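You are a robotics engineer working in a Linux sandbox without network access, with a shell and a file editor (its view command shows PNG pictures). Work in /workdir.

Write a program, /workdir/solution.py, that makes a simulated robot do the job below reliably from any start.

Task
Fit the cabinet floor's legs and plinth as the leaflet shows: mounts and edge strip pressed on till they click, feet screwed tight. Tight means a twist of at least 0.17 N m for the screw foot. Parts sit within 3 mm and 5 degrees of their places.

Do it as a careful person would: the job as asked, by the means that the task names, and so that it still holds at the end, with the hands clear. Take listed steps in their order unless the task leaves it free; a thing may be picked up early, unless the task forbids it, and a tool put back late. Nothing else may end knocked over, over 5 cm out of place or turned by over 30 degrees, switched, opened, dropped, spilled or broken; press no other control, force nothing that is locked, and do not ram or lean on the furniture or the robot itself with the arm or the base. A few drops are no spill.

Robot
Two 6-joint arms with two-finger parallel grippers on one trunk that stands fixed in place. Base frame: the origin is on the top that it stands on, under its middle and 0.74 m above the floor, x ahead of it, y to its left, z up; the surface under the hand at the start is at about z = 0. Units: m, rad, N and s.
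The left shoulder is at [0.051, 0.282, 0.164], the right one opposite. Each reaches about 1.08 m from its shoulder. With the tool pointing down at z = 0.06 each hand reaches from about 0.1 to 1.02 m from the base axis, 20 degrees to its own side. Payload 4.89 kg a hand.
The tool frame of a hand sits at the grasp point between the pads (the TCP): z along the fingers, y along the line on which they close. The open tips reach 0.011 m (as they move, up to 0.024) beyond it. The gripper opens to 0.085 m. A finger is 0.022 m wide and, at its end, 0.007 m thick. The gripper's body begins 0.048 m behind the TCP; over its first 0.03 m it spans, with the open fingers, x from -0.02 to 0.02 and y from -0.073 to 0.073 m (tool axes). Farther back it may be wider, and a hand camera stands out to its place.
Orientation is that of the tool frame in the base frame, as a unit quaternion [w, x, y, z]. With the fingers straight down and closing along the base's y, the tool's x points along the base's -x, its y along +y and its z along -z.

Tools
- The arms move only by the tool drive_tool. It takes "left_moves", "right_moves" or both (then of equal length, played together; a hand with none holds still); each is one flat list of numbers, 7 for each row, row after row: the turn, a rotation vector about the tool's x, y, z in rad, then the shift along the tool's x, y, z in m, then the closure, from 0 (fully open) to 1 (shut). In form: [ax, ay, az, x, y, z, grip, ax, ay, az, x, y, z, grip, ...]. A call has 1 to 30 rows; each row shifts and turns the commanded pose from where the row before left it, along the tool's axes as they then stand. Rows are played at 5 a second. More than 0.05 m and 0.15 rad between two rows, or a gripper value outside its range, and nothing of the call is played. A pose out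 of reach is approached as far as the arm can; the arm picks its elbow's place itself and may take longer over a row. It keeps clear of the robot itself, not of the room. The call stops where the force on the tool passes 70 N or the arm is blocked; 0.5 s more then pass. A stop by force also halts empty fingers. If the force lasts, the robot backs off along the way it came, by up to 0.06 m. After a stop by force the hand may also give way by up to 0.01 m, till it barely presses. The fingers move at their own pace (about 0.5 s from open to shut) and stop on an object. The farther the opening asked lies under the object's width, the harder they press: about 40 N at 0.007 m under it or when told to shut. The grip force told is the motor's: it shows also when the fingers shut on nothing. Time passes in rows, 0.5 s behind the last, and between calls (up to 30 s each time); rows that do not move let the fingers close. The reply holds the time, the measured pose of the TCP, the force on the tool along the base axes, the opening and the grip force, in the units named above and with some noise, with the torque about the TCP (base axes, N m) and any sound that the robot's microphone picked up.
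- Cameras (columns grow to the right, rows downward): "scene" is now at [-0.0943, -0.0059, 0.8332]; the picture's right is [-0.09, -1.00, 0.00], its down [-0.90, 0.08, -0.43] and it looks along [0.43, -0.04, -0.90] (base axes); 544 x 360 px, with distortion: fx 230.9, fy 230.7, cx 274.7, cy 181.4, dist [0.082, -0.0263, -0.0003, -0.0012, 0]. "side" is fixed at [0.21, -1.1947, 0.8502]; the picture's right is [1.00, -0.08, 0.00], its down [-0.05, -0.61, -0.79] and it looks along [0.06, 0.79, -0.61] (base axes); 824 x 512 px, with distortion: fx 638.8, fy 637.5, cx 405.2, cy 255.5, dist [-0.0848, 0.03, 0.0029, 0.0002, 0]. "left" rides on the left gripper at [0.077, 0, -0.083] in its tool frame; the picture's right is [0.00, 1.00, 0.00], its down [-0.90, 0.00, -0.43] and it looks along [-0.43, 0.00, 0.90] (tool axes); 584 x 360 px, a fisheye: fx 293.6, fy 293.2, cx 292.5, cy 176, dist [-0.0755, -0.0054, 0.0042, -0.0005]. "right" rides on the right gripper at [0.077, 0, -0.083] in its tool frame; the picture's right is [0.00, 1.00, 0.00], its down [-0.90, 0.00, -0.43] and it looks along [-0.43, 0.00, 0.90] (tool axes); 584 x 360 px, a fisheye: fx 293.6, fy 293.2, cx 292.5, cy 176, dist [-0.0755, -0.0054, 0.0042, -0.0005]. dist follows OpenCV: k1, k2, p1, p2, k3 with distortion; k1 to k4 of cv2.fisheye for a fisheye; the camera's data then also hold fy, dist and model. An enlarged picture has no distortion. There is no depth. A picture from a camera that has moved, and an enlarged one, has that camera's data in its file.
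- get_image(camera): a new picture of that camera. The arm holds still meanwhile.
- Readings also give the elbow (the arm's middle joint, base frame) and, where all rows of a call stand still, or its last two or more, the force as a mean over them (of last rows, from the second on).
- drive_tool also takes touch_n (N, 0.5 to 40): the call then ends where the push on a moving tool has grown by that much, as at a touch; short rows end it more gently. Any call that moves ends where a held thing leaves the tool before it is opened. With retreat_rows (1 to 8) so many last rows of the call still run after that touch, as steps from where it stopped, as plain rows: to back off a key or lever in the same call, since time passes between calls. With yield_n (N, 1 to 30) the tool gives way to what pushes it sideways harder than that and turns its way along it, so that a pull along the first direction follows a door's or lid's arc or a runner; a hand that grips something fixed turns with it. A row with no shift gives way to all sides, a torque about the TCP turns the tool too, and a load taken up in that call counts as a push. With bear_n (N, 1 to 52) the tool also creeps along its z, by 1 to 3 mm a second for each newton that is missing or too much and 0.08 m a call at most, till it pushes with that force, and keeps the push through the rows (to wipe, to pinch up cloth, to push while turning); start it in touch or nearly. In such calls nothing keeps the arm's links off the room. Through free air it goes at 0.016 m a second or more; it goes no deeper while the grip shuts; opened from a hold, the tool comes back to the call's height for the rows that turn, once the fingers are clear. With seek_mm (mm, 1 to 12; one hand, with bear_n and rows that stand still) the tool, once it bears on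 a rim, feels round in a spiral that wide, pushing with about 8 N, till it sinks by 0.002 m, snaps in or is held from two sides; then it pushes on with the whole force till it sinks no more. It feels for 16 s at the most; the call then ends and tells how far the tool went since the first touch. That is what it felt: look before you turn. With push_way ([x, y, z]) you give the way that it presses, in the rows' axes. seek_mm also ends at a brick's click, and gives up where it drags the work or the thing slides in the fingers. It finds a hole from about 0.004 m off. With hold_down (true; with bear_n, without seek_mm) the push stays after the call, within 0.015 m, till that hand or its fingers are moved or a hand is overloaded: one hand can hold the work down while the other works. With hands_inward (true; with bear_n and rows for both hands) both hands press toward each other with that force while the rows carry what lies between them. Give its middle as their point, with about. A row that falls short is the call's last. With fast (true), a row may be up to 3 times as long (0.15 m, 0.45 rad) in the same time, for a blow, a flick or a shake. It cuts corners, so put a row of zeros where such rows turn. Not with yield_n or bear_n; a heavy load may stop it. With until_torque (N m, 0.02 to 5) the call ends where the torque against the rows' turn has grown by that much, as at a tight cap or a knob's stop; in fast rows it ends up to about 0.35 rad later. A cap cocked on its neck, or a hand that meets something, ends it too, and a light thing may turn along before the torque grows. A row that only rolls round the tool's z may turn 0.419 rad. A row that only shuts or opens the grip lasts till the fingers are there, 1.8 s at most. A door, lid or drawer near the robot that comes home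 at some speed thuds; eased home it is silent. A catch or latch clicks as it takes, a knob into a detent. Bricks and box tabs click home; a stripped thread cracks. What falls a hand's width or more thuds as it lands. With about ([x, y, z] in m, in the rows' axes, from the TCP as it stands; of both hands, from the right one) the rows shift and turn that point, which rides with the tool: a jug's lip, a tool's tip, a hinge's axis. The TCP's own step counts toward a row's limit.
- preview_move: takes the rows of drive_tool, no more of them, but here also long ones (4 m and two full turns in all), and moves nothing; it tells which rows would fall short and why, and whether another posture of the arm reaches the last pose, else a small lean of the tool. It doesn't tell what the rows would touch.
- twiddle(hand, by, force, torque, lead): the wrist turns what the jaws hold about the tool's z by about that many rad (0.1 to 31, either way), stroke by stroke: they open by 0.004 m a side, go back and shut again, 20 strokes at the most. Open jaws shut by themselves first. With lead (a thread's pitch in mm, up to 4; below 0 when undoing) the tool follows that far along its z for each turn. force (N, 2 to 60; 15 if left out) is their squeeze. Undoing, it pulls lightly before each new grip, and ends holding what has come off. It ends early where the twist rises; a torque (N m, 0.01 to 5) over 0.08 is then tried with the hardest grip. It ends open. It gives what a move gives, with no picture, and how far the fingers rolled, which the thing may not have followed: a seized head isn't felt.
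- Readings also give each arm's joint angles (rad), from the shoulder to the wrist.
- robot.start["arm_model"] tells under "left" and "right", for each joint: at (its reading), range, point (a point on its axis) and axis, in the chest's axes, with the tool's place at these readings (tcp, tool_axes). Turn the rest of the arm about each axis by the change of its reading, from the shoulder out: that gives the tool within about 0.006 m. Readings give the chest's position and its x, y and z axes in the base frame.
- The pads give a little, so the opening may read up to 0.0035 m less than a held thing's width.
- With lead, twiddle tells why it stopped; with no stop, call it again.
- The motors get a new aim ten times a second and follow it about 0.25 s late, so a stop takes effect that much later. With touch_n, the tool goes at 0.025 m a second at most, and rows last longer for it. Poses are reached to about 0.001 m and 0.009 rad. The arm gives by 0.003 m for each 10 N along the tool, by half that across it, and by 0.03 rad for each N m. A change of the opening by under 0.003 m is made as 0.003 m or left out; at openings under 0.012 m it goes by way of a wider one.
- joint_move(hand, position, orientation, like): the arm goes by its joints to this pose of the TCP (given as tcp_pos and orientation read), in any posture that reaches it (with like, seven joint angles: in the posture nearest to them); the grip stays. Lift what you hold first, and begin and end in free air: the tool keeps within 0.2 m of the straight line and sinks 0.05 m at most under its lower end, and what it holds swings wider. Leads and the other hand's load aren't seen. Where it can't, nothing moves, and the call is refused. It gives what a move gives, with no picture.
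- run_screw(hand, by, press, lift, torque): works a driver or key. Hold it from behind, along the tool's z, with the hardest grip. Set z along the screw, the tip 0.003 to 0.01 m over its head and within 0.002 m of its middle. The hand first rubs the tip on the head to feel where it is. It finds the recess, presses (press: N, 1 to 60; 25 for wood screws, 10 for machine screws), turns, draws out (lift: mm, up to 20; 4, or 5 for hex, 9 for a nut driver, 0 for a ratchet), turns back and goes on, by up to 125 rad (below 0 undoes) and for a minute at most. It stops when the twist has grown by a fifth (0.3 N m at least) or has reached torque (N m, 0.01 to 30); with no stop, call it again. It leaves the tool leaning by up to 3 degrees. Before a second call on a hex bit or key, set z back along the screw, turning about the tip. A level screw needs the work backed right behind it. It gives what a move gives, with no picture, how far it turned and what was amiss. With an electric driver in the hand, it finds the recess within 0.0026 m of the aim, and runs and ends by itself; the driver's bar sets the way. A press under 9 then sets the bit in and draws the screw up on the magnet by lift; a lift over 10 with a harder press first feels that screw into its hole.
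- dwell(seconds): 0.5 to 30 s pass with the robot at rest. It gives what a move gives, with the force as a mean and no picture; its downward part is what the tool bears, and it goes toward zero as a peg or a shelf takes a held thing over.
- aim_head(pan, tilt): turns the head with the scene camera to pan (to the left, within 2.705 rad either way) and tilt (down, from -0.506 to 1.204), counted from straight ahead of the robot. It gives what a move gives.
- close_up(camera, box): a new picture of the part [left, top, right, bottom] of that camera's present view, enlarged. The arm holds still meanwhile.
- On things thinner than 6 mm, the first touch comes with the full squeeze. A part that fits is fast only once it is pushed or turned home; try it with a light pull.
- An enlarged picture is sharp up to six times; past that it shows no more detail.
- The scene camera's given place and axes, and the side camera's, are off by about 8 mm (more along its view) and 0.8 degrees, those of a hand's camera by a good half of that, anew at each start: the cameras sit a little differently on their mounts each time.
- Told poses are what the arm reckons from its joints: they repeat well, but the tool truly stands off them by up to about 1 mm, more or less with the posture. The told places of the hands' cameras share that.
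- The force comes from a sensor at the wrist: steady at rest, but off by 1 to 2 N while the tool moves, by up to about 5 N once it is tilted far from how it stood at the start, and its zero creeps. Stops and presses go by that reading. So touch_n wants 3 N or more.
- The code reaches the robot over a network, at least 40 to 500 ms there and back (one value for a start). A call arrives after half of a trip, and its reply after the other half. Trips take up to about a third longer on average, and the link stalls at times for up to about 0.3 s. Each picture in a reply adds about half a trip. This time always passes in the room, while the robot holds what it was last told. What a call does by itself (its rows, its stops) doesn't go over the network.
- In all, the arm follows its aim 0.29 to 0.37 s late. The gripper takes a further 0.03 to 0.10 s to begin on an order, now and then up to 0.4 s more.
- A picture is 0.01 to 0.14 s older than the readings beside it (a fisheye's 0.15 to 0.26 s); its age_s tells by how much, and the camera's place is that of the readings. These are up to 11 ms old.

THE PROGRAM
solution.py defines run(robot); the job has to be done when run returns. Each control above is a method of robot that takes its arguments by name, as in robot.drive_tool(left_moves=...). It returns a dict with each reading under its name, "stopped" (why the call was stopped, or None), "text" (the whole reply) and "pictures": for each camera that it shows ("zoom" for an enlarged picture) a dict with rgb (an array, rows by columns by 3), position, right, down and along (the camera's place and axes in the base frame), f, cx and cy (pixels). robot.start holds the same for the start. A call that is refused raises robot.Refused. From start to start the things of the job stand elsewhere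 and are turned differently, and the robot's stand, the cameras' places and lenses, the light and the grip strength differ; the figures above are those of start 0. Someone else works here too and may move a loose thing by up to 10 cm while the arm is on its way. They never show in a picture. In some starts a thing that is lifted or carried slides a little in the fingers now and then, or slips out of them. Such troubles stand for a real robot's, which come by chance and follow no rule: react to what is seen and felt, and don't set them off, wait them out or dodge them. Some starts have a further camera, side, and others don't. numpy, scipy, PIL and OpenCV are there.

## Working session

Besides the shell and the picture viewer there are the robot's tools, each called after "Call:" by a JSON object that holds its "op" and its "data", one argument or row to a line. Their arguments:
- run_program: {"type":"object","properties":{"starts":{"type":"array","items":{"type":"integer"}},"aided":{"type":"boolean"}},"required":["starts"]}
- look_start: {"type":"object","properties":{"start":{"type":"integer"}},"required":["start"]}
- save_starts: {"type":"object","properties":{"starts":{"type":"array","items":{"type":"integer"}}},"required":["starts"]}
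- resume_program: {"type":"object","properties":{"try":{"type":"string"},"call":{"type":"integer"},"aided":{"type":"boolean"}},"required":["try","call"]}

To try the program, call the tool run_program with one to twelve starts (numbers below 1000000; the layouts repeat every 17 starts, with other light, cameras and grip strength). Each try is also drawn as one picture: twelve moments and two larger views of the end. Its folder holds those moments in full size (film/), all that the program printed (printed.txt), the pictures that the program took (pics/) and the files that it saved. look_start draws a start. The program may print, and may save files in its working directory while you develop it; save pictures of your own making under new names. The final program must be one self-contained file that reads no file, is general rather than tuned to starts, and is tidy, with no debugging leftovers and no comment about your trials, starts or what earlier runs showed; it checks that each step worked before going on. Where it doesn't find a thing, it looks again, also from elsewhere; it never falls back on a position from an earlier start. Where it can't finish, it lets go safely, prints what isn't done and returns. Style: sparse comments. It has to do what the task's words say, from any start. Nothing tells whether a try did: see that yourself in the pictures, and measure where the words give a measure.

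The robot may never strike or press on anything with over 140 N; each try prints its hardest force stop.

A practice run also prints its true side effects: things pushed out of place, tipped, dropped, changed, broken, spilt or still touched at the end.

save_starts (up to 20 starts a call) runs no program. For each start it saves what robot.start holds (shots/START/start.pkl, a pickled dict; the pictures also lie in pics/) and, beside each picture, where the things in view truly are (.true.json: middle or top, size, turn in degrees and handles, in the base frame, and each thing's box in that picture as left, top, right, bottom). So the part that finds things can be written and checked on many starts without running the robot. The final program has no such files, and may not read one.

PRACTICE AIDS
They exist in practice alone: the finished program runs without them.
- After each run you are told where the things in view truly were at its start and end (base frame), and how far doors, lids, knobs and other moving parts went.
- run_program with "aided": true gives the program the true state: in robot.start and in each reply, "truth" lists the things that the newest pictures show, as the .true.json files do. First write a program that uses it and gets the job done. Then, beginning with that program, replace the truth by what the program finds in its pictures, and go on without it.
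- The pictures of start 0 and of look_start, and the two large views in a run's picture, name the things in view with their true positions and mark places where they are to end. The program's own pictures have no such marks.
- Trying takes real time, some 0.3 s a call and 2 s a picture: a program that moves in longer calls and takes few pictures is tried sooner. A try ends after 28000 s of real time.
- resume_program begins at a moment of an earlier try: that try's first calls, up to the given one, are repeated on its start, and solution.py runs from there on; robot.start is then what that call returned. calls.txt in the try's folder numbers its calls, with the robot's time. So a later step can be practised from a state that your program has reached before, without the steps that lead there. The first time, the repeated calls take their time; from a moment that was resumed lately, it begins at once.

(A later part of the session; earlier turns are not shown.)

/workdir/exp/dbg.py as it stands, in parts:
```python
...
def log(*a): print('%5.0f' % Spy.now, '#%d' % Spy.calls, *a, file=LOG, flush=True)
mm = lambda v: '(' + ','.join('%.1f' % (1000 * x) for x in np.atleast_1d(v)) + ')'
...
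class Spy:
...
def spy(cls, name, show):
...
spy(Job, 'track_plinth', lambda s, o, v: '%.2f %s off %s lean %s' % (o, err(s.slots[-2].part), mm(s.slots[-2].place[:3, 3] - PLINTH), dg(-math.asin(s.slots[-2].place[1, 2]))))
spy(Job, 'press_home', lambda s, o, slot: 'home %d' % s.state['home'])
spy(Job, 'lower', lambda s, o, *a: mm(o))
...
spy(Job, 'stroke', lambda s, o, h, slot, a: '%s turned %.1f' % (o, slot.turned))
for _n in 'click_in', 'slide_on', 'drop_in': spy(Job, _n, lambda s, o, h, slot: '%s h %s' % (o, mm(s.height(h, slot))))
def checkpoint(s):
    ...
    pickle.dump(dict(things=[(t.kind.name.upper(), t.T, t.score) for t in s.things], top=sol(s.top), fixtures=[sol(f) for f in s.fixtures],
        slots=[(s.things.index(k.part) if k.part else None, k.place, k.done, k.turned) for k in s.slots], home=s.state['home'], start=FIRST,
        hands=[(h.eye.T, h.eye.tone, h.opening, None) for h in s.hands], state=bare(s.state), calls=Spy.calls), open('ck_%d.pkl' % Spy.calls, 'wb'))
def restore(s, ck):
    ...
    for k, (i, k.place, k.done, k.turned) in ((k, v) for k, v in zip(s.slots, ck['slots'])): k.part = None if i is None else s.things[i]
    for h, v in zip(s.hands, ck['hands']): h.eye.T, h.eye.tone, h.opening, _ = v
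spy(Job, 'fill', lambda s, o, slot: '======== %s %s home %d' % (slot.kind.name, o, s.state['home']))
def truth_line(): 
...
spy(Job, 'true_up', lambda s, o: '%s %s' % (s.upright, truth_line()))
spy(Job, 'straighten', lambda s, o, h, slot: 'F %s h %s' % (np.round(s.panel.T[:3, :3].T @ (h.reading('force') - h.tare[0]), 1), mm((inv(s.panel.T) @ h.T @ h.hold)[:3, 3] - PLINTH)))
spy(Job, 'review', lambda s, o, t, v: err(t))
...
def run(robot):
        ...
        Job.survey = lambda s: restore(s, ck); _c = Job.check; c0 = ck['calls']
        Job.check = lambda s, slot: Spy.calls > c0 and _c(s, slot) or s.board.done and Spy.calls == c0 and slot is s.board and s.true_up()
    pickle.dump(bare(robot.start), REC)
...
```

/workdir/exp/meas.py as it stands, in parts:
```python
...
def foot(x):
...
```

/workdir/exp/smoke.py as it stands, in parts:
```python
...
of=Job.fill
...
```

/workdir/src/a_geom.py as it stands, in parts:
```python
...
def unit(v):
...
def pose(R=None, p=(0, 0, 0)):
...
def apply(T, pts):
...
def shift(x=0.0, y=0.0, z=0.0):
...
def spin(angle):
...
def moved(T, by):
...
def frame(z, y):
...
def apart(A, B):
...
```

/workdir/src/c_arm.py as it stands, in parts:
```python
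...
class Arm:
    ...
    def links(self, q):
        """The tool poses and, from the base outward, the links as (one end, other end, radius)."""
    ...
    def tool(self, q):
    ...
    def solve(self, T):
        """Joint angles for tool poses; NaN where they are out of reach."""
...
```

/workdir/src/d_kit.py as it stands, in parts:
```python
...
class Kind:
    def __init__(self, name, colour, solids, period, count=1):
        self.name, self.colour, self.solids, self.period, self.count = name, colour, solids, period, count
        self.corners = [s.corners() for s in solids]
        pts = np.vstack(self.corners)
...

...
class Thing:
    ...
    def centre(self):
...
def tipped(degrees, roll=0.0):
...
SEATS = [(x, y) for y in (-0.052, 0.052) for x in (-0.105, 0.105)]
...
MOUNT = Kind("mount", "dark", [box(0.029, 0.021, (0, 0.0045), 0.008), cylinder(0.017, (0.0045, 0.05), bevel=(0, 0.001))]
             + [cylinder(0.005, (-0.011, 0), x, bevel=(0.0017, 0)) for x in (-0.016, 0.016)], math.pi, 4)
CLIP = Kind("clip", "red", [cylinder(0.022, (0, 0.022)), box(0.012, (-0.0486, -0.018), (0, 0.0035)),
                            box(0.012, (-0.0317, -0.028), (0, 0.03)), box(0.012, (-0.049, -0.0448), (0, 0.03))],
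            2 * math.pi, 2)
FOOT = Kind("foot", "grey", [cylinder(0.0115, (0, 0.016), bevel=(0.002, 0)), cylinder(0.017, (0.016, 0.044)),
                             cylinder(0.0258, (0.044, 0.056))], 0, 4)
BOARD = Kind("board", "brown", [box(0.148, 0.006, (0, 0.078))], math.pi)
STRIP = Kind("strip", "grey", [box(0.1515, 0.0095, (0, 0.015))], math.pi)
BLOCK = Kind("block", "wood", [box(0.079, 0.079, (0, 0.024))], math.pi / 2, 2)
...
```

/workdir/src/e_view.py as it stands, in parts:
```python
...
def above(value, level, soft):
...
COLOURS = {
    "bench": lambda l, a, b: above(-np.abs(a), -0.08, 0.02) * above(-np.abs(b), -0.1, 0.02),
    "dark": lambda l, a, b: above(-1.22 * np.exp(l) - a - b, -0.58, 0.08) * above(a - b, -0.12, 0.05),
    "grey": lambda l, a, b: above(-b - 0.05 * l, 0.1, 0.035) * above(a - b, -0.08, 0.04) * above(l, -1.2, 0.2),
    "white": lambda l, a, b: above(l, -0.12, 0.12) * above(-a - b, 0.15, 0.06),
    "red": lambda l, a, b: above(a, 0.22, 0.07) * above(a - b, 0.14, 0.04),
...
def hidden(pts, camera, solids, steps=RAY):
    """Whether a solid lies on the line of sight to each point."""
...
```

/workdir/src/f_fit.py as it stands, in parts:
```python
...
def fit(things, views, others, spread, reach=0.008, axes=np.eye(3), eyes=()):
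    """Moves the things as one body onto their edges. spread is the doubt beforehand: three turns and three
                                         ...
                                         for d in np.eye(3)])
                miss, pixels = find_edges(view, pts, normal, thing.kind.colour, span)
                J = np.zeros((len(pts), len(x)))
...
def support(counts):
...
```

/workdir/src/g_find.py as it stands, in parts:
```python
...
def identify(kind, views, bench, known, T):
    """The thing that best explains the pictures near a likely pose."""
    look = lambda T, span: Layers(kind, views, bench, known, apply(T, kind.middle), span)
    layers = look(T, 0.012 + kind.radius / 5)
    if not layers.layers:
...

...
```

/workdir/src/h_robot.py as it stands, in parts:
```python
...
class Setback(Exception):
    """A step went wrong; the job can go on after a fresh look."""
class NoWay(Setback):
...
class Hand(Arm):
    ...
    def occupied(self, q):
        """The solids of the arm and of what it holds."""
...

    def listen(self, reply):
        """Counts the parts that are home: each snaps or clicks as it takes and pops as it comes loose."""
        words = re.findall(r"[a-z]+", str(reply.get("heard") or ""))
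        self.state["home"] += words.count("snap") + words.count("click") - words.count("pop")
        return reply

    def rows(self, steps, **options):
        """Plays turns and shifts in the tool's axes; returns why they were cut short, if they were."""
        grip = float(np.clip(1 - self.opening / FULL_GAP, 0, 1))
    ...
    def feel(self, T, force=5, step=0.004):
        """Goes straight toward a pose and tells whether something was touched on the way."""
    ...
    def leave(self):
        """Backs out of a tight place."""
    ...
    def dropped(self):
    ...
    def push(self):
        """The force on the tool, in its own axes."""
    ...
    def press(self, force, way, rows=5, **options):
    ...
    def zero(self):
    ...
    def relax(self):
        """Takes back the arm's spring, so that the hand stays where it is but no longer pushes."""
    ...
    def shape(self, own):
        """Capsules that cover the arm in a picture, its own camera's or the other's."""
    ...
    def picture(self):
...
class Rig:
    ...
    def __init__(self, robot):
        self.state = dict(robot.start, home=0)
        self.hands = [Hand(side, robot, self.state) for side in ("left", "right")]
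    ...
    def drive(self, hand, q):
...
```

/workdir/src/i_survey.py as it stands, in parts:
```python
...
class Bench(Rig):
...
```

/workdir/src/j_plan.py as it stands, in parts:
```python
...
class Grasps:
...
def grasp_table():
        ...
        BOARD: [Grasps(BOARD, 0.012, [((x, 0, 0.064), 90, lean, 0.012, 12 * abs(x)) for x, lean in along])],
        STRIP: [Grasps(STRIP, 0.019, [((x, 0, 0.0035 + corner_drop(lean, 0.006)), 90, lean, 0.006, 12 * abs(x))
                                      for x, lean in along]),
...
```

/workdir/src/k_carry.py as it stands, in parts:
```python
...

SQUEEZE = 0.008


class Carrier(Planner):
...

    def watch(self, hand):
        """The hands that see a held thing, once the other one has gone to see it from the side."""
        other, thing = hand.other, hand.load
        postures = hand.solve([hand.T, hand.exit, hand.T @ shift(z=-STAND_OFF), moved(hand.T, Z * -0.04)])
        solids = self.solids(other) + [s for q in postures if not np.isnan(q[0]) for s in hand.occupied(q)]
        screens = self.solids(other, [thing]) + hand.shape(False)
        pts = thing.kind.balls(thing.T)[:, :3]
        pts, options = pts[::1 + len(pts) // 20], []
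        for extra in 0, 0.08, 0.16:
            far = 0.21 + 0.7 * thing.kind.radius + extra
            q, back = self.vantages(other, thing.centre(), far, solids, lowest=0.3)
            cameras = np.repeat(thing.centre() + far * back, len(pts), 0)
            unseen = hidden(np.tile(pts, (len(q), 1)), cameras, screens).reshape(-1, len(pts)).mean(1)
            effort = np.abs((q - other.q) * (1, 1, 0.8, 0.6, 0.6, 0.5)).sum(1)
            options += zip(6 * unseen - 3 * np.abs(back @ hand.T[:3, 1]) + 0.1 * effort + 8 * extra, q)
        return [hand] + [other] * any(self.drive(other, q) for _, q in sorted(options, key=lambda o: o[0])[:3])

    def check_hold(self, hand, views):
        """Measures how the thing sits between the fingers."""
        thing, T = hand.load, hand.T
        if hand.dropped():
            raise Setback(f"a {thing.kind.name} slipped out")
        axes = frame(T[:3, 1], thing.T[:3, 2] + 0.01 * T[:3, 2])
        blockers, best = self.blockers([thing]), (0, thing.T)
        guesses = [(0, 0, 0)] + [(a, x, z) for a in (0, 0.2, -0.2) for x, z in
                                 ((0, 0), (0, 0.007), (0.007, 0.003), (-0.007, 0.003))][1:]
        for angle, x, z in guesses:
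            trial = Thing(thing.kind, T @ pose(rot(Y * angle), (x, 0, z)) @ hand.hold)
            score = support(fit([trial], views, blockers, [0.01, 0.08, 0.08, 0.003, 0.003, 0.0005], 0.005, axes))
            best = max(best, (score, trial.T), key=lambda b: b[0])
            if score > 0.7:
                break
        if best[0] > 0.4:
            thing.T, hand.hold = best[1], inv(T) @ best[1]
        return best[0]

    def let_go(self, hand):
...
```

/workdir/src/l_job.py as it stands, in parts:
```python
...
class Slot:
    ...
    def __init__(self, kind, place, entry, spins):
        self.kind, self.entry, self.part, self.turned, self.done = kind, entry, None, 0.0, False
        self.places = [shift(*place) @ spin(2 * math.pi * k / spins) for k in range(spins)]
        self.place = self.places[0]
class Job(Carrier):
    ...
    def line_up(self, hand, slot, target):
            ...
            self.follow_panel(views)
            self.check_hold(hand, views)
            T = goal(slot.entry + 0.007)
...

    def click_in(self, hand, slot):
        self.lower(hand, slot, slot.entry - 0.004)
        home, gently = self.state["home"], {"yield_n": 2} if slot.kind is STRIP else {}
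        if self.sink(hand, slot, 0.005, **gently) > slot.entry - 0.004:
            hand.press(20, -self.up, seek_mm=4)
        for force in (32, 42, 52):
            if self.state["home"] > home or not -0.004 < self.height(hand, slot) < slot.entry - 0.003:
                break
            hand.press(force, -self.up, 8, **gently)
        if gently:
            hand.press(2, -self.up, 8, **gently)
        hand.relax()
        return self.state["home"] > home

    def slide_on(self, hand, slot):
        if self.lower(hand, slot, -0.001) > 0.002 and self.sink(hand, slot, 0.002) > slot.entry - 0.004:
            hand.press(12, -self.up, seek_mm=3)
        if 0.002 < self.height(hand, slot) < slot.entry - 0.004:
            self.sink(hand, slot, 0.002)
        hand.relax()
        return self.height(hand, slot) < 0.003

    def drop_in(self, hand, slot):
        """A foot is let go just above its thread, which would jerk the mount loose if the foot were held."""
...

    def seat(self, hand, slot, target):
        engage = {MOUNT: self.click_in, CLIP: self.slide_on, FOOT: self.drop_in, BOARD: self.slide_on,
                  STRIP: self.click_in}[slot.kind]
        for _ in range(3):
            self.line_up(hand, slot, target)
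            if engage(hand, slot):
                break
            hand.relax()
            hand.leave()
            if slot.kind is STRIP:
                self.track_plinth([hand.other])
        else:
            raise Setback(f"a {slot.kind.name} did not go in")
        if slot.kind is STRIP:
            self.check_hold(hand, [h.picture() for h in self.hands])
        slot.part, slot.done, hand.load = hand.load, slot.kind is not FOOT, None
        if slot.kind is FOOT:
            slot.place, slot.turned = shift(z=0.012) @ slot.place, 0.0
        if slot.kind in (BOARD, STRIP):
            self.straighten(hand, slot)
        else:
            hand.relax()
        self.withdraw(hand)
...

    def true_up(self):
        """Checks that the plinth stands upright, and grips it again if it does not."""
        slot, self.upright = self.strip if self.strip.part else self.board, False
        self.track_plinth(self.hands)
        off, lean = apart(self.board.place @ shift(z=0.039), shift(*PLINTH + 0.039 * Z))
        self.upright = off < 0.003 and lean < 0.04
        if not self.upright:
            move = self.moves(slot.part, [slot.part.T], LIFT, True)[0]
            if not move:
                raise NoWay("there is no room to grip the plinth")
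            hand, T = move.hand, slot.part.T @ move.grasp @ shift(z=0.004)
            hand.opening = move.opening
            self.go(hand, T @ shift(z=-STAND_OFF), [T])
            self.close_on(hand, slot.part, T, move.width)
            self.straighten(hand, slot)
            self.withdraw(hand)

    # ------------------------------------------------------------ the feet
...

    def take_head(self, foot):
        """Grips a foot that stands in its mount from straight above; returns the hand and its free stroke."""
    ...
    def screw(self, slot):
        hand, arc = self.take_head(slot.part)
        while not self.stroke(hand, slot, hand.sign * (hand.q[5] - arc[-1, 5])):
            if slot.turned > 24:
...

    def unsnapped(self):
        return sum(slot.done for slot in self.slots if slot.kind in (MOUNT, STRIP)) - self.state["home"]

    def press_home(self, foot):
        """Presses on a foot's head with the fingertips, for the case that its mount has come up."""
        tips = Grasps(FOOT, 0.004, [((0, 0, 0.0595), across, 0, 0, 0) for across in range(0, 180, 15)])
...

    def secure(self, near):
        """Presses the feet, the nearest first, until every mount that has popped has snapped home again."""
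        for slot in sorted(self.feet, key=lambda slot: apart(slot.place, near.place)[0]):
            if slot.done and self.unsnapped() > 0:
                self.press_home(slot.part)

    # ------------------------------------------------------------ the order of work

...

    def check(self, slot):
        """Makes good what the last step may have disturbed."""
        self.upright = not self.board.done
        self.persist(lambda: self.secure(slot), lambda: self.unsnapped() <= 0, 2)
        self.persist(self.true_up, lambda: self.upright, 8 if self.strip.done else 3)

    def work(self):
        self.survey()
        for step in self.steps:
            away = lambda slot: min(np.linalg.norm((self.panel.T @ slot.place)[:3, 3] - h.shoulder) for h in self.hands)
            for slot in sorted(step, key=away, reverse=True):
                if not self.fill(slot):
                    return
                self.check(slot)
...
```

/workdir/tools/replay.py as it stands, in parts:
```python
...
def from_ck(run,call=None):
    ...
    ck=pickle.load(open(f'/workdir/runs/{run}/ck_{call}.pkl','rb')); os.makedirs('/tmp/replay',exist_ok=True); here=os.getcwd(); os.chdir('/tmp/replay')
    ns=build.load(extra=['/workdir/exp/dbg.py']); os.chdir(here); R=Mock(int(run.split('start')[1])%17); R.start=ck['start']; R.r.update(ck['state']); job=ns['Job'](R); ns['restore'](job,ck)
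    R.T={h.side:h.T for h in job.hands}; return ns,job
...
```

```bash
cd /workdir && python - <<'E'
import sys; sys.path.insert(0,'tools')
from ed import sub, swap
# --- vision of the strip
sub('src/d_kit.py','''    def __init__(self, name, colour, solids, period, count=1):
        self.name, self.colour, self.solids, self.period, self.count = name, colour, solids, period, count
''','''    """A shape with its colour, the turn after which it looks the same, and how many there are."""

    def __init__(self, name, colour, solids, period, count=1, sides=None):
        self.name, self.colour, self.solids, self.period, self.count = name, colour, solids, period, count
        self.sides = sides or colour
''')
sub('src/d_kit.py','''STRIP = Kind("strip", "grey", [box(0.1515, 0.0095, (0, 0.015))], math.pi)''','''STRIP = Kind("strip", "grey", [box(0.1515, 0.00925, (0, 0.015))], math.pi, sides="pale")''')
sub('src/e_view.py','''    "white":''','''    "pale": lambda l, a, b: np.maximum(COLOURS["grey"](l, a, b), 0.45 * above(-np.abs(a + 0.06), -0.08, 0.02)
                                       * above(-np.abs(b + 0.07), -0.08, 0.02) * above(l, -0.6, 0.1)),
    "white":''')
sub('src/f_fit.py','thing.kind.colour, span)','thing.kind.sides, span)')
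sub('src/g_find.py','''    layers = look(T, 0.012 + kind.radius / 5)''','''    layers = look(T, 0.012 + kind.radius * (0.8 if kind is STRIP else 0.2))''')
sub('src/j_plan.py','Grasps(STRIP, 0.019,','Grasps(STRIP, 0.0188,',2)
swap('src/k_carry.py','watch','''
    def watch(self, hand):
        """The hands that see a held thing, once the other one has gone to see it from the side."""
        other, thing = hand.other, hand.load
        postures = hand.solve([hand.T, hand.exit, hand.T @ shift(z=-STAND_OFF), moved(hand.T, Z * -0.04)])
        solids = self.solids(other) + [s for q in postures if not np.isnan(q[0]) for s in hand.occupied(q)]
        screens = self.solids(other, [thing]) + hand.shape(False)
        pts = apply(thing.T, np.vstack(thing.kind.corners))
        pts, options = pts[::1 + len(pts) // 20], []
        for extra in 0, 0.08, 0.16:
            q, back = self.vantages(other, thing.centre(), 0.21 + 0.7 * thing.kind.radius + extra, solids, lowest=0.3)
            cameras = other.links(q)[0] @ CAMERA
            unseen = hidden(np.tile(pts, (len(q), 1)), np.repeat(cameras[:, :3, 3], len(pts), 0), screens)
            ahead = (pts - cameras[:, None, :3, 3]) @ cameras[:, :3, :3]
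            unseen = (unseen.reshape(-1, len(pts)) | (ahead[..., 1] > 0.15 * ahead[..., 2])).mean(1)
            effort = np.abs((q - other.q) * (1, 1, 0.8, 0.6, 0.6, 0.5)).sum(1)
            options += zip(6 * unseen - 3 * np.abs(back @ hand.T[:3, 1]) + 0.1 * effort + 8 * extra, q)
        return [hand] + [other] * any(self.drive(other, q) for _, q in sorted(options, key=lambda o: o[0])[:3])
''')
swap('src/k_carry.py','check_hold','''
    def check_hold(self, hand, views):
        """Measures how the thing sits between the fingers, in which it may have turned or slid down."""
        thing, T = hand.load, hand.T
        if hand.dropped():
            raise Setback(f"a {thing.kind.name} slipped out")
        axes, long = frame(T[:3, 1], thing.T[:3, 2] + 0.01 * T[:3, 2]), thing.kind.radius > 0.1
        spread, turn = ([0.01, 0.03, 0.04, 0.001, 0.002, 0.0005], 0.05) if long else (IN_HAND, 0.2)
        down = T[:3, :3].T @ -Z * (1, 0, 1)
        blockers, best = self.blockers([thing]), (0.35, thing.T)
        for angle, drop in [(a, d) for a in (0, turn, -turn) for d in (0, 0.006, -0.006, 0.012)]:
            trial = Thing(thing.kind, T @ pose(rot(Y * angle), drop * down) @ hand.hold)
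            score = support(fit([trial], views, blockers, spread, 0.005, axes))
            best = max(best, (score - 0.05 * bool(angle) - 14 * abs(drop), trial.T), key=lambda b: b[0])
            if best[0] > 0.7:
                break
        thing.T, hand.hold = best[1], inv(T) @ best[1]
        return best[0]
''')
sub('src/k_carry.py','SQUEEZE = 0.008\n','SQUEEZE = 0.008\nIN_HAND = np.array([0.01, 0.08, 0.08, 0.003, 0.003, 0.0005])\n')
# --- sounds
swap('src/h_robot.py','listen','''
    def listen(self, reply):
        """Counts the sounds of push fits: a part snaps or clicks as it takes and pops as it comes loose."""
        words = re.findall(r"[a-z]+", str(reply.get("heard") or ""))
        self.state["snaps"] += words.count("snap") + words.count("click")
        self.state["pops"] += words.count("pop")
        return reply
''')
sub('src/h_robot.py','dict(robot.start, home=0)','dict(robot.start, snaps=0, pops=0)')
f='src/l_job.py'
sub(f,'''        self.kind, self.entry, self.part, self.turned, self.done = kind, entry, None, 0.0, False
''','''        self.kind, self.entry, self.part, self.done = kind, entry, None, False
        self.turned, self.pops = 0.0, None
''')
swap(f,'click_in','''
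    def click_in(self, hand, slot):
        self.lower(hand, slot, slot.entry - 0.004)
        snaps = self.state["snaps"]
        if self.sink(hand, slot, 0.005) > slot.entry - 0.004:
            hand.press(20, -self.up, seek_mm=4)
        for force in 32, 42, 52:
            if self.state["snaps"] == snaps and -0.004 < self.height(hand, slot) < slot.entry - 0.003:
                hand.press(force, -self.up, 8)
        hand.relax()
        return self.state["snaps"] > snaps

    def cap(self, hand, slot):
        """Once the strip has been pressed hard it is never lifted again, for the board might come with it."""
        self.lower(hand, slot, slot.entry - 0.004)
        if self.sink(hand, slot, 0.0038, yield_n=2) > 0.0038:
            hand.press(12, -self.up, seek_mm=4)
            if self.sink(hand, slot, 0.0038, yield_n=2) > 0.0038:
                return False
        self.bear_on_strip(hand, [32])
        hand.hold = inv(hand.T) @ moved(hand.T @ hand.hold, -self.up * self.height(hand, slot))
        return True
''')
swap(f,'seat','''
    def seat(self, hand, slot, target):
        engage = {MOUNT: self.click_in, CLIP: self.slide_on, FOOT: self.drop_in, BOARD: self.slide_on, STRIP: self.cap}
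        for _ in range(3):
            self.line_up(hand, slot, target)
            if engage[slot.kind](hand, slot):
                break
            hand.relax()
            hand.leave()
            if slot.kind is STRIP:
                self.track_plinth([hand.other])
        else:
            raise Setback(f"a {slot.kind.name} did not go in")
        slot.part, slot.done, hand.load = hand.load, slot.kind is not FOOT, None
        if slot.kind is FOOT:
            slot.place, slot.turned = shift(z=0.012) @ slot.place, 0.0
        if slot.kind is STRIP and self.unsnapped() <= 0:
            self.straighten(hand)
        else:
            hand.relax()
        self.withdraw(hand)
''')
swap(f,'straighten','''
    def bear_on_strip(self, hand, forces):
        """Pushes the strip toward the bases of the mounts; a push straight down would lever them out."""
        snaps, aim = self.state["snaps"], (0, SEATS[0][1] - 0.017, 0)
        way = unit(apply(self.panel.T, aim) - apply(self.panel.T @ self.strip.place, (0, 0, 0.015)))
        for force in forces:
            if self.state["snaps"] == snaps:
                hand.press(force, way, 8, yield_n=2)
        if self.state["snaps"] > snaps:
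            self.strip.pops = self.state["pops"]
        hand.press(2, -self.up, 8, yield_n=2)

    def press_strip(self):
        """Presses the strip home with the fingertips."""
        self.track_plinth(self.hands)
        strip = self.strip.part
        tips = Grasps(STRIP, 0.004, [((x, 0, 0.019), a, 0, 0, 12 * abs(x)) for x in (0, 0.03, -0.03) for a in (0, 90)])
        costs = [self.holds(hand, strip, tips, [strip.T], tips.cost, LIFT, 0)[0] for hand in self.hands]
        if not np.isfinite(costs).any():
            raise NoWay("there is no room to press on the strip")
        n, k = np.unravel_index(np.argmin(costs), np.shape(costs))
        hand, T = self.hands[n], strip.T @ tips.T[k]
        hand.opening = 0
        self.go(hand, moved(T, 0.04 * Z), [T])
        hand.exit = hand.T
        hand.move(moved(T, 0.012 * Z))
        if hand.feel(moved(T, -0.01 * Z), 4, 0.003):
            self.bear_on_strip(hand, [12, 32, 42])
        hand.leave()

    def straighten(self, hand):
        """Draws the gripped plinth outward until the clips' rings bear on the mounts, and eases its weight onto
        them there; let go in any other way, it tips the clips."""
        hand.exit = hand.T @ shift(z=-STAND_OFF)
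        end = spin(math.pi * ((self.panel.T[:3, 0] @ (hand.T @ hand.hold)[:3, 0]) < 0))
        grasp = shift(z=STRIP_SEAT) @ end @ inv(hand.hold)
        goal = lambda out, lean: self.panel.T @ shift(*PLINTH + (0, -out, 0.0025)) @ pose(rot(X * -lean)) @ grasp
        hand.move(goal(0, 0), 0.001, 3)
        hand.zero()
        hand.move(goal(0.003, 0.05), 0.001)
        hand.move(goal(0.003, 0.025), 0.001, 3)
        down = hand.T[:3, :3].T @ -self.up
        for _ in range(15):
            if hand.push() @ down < -2.6:
                break
            hand.rows([(0, 0, 0, *0.0004 * down)] + [np.zeros(6)] * 3)
''')
swap(f,'true_up','''
    def true_up(self):
        """Checks that the plinth stands upright, and grips it again if it does not."""
        self.track_plinth(self.hands)
        off, lean = apart(self.board.place @ shift(z=0.039), shift(*PLINTH + 0.039 * Z))
        self.upright, strip = off < 0.003 and lean < 0.04, self.strip.part
        if not self.upright:
            move = self.moves(strip, [strip.T], LIFT, True)[0]
            if not move:
                raise NoWay("there is no room to grip the plinth")
            hand, T = move.hand, strip.T @ move.grasp @ shift(z=0.004)
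            hand.opening = move.opening
            self.go(hand, T @ shift(z=-STAND_OFF), [T])
            self.close_on(hand, strip, T, move.width)
            self.straighten(hand)
            self.withdraw(hand)
''')
swap(f,'take_head','''
    def take_head(self, foot, turning):
        """Grips a foot that stands in its mount from straight above; returns the hand and its free stroke."""
        grasp = self.grasps[FOOT][0].T[0]
        arcs = [(self.free_arc(hand, foot, foot.T @ grasp), hand) for hand in self.hands]
        arc, hand = max(arcs, key=lambda a: len(a[0]) - 2 * np.abs(a[0][:1] - a[1].q)[:, :3].sum())
        if len(arc) < (8 if turning else 2):
            raise NoWay("there is no room to grip a foot")
        postures = arc[1:-1:6] if turning else arc[len(arc) // 2:][:1]
        grasp = inv(foot.T) @ hand.tool(postures[0])
        hand.opening = 0.066
        self.go(hand, foot.T @ grasp @ shift(z=-0.055), [hand.tool(q) for q in postures])
        self.track([hand.picture()])
        self.close_on(hand, foot, foot.T @ grasp, HEAD)
        return hand, arc
''')
sub(f,'self.take_head(slot.part)\n        while','self.take_head(slot.part, True)\n        while')
swap(f,'unsnapped','''
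    def unsnapped(self):
        fitted = sum(slot.done for slot in self.slots if slot.kind in (MOUNT, STRIP))
        return fitted - self.state["snaps"] + self.state["pops"]
''')
swap(f,'press_home','''
    def relatch(self, slot):
        """A mount that has popped takes again only after it has been drawn out a little, here by its foot."""
        hand, _ = self.take_head(slot.part, False)
        hand.move(moved(hand.T, 0.0035 * self.up), 0.001, 3)
        for force in 8, 24, 30:
            if self.unsnapped() > 0:
                hand.press(force, -self.up, 8, yield_n=1)
        hand.press(2, -self.up, 8, yield_n=1)
        slot.pops = self.state["pops"]
        self.withdraw(hand)
''')
swap(f,'secure','''
    def secure(self, near):
        """Goes over the push fits, the nearest first, until as many have snapped home as there should be."""
        for slot in sorted(self.feet + [self.strip], key=lambda slot: apart(slot.place, near.place)[0]):
            if slot.done and self.unsnapped() > 0 and slot.pops != self.state["pops"]:
                self.press_strip() if slot is self.strip else self.relatch(slot)
''')
swap(f,'check','''
    def check(self, slot):
        """Makes good what the last step may have disturbed."""
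        for _ in range(3 if self.strip.done else 1):
            self.persist(lambda: self.secure(slot), lambda: self.unsnapped() <= 0, 3)
            self.upright = False
            if self.strip.done:
                self.persist(self.true_up, lambda: self.upright, 7)
            elif self.board.done:
                self.persist(self.measure_plinth, lambda: self.upright, 3)
            if self.unsnapped() <= 0:
                break
''')
sub(f,'''    def check(self, slot):''','''    def measure_plinth(self):
        self.upright = bool(self.track_plinth(self.hands))

    def check(self, slot):''')
s=open('exp/dbg.py').read()
s=s.replace("spy(Job, 'press_home', lambda s, o, slot: 'home %d' % s.state['home'])","spy(Job, 'relatch', lambda s, o, slot: '%s loose %d' % (mm(slot.part.centre()), s.unsnapped()))\nspy(Job, 'press_strip', lambda s, o: 'loose %d' % s.unsnapped())")
s=s.replace("home=s.state['home'], ","").replace("'======== %s %s home %d' % (slot.kind.name, o, s.state['home'])","'======== %s %s loose %d' % (slot.kind.name, o, s.unsnapped())").replace("'home %d' % s.state['home']","'loose %d' % s.unsnapped()")
s=s.replace("for _n in 'click_in', 'slide_on', 'drop_in'","for _n in 'click_in', 'slide_on', 'drop_in', 'cap'").replace("lambda s, o, h, slot: 'F %s h %s'","lambda s, o, h: 'F %s h %s'")
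s=s.replace("Job.check = lambda s, slot: Spy.calls > c0 and _c(s, slot) or s.board.done and Spy.calls == c0 and slot is s.board and s.true_up()","Job.check = lambda s, slot: Spy.calls > c0 and _c(s, slot)")
s=s.replace("    for h, v in zip(s.hands, ck['hands'])","    if 'home' in ck: s.state.update(snaps=ck['home'], pops=0)\n    for h, v in zip(s.hands, ck['hands'])")
open('exp/dbg.py','w').write(s)
E
cat > exp/q4.py <<'E'
import sys; sys.path.insert(0,'tools')
from past import *
import re
# in-hand fits of all kinds, from the true hold with and without a made-up slip
kinds={'mount':MOUNT,'clip':CLIP,'foot':FOOT,'board':BOARD,'strip':STRIP}
for run in sorted(glob.glob('runs/028_*')):
    run=run[5:]; log=open(f'runs/{run}/log.txt').read(); out=[]
    a=[m for m in re.finditer(r'next_move \w+ strip',log)][0].start()
    c0=int(re.search(r'#(\d+) watch',log[a:]).group(1))
    for c in [int(x) for x in re.findall(r'#(\d+) check_hold',log[a:]) if c0<int(x)<c0+12]:
        s=job_at(run,c); V=[view_at(s,k) for k in (c-1,c) if s.R[k][0]=='get_image']; t=truth_at(s,c,STRIP)[0]; hh=min(s.hands,key=lambda h:abs(h.gap-0.0185))
        st=s.of(STRIP)[0]; hh.load=st; hh.opening=0.011; V=[view_at(s,k) for k in (c-1,c) if s.R[k][0]=='get_image']
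        T=hh.T@pose(tipped(180)); T=moved(T,t.centre()-apply(T,STRIP.middle)); P=inv(hh.T)@T; P=moved(P,Y*-P[1,3]); res=[]
        for d in (0,0,0),(0.002,0,0),(0,0,-0.006):
            hh.hold=moved(P,d); st.T=hh.T@hh.hold; sc=s.check_hold(hh,V); e=(hh.hold-P)[:3,3]*1000; res.append('%.2f(%.1f,%.1f)'%(sc,e[0],e[2]))
        out.append(' '.join(res))
    print(run[9:],' | '.join(out))
s=job_at('028_start2',512); st=s.of(STRIP)[0]; V=[view_at(s,c) for c in images(s,513,516)]
r=identify(STRIP,V,s.top,[t for t in s.things if t is not st],st.T); print(r.centre(),r.score,truth_at(s,516,STRIP)[0].centre())
E
OMP_NUM_THREADS=1 python exp/q4.py 2>&1 | grep -v -i warn; grep -n "home" exp/smoke.py tools/mock.py | head
```

```text
0 0.93(-0.3,0.2) 0.92(0.7,0.2) 0.85(-0.3,0.2) | 0.85(-0.6,0.0) 0.83(0.0,0.1) 0.86(-0.7,-0.3)
1 0.91(0.0,-0.0) 0.90(0.6,0.1) 0.84(0.0,-0.1) | 0.94(0.1,0.2) 0.93(0.7,0.3) 0.92(0.1,-0.3)
10 0.94(-0.4,0.0) 0.95(0.0,-0.1) 0.85(-0.4,0.0) | 0.94(-0.8,-0.0) 0.94(0.4,-0.3) 0.85(-0.8,-0.0) | 0.94(-0.3,0.3) 0.93(0.8,0.0) 0.86(-0.3,0.3) | 0.95(-1.1,0.3) 0.94(-0.6,0.2) 0.87(-1.1,0.3)
11 0.92(0.0,0.0) 0.92(2.0,-0.0) 0.93(0.0,-0.4) | 0.94(0.0,0.8) 0.93(2.0,0.8) 0.95(0.0,0.3) | 0.96(0.0,-0.0) 0.95(2.0,-0.1) 0.96(0.0,-0.6) | 0.95(0.0,0.2) 0.96(2.0,0.2) 0.96(0.0,-0.3)
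2 0.90(0.1,-0.8) 0.87(2.1,-0.9) 0.88(0.1,-1.1) | 0.84(0.1,-0.6) 0.80(2.1,-0.7) 0.82(0.1,-1.2) | 0.81(0.1,-1.7) 0.81(2.1,-1.7) 0.89(0.0,-2.2)
4 0.88(0.7,0.2) 0.91(1.5,0.3) 0.88(0.7,-0.0) | 0.92(0.7,-0.7) 0.93(1.4,-0.7) 0.92(0.7,-1.0)
6 0.85(0.4,-0.5) 0.87(1.5,-0.5) 0.87(0.5,-0.8) | 0.92(-0.1,-1.0) 0.89(1.4,-1.0) 0.92(-0.2,-1.3)
9 0.35(0.0,0.0) 0.35(1.9,1.4) 0.35(-0.0,-6.0) | 0.41(-0.7,-4.1) 0.37(1.2,0.0) 0.40(-0.4,-7.4)
[ 0.3837 -0.0709  0.0076] 0.8093747421160136 [ 0.351 -0.07   0.008]
```

```bash
cd /workdir && wc -l src/* && ls runs | tail -5
```

```text
   93 src/a_geom.py
   77 src/b_solid.py
  189 src/c_arm.py
   87 src/d_kit.py
   99 src/e_view.py
   92 src/f_fit.py
  177 src/g_find.py
  254 src/h_robot.py
  131 src/i_survey.py
  165 src/j_plan.py
  158 src/k_carry.py
  440 src/l_job.py
 1962 total
028_start4
028_start6
028_start9
029_start0
030_start0
```

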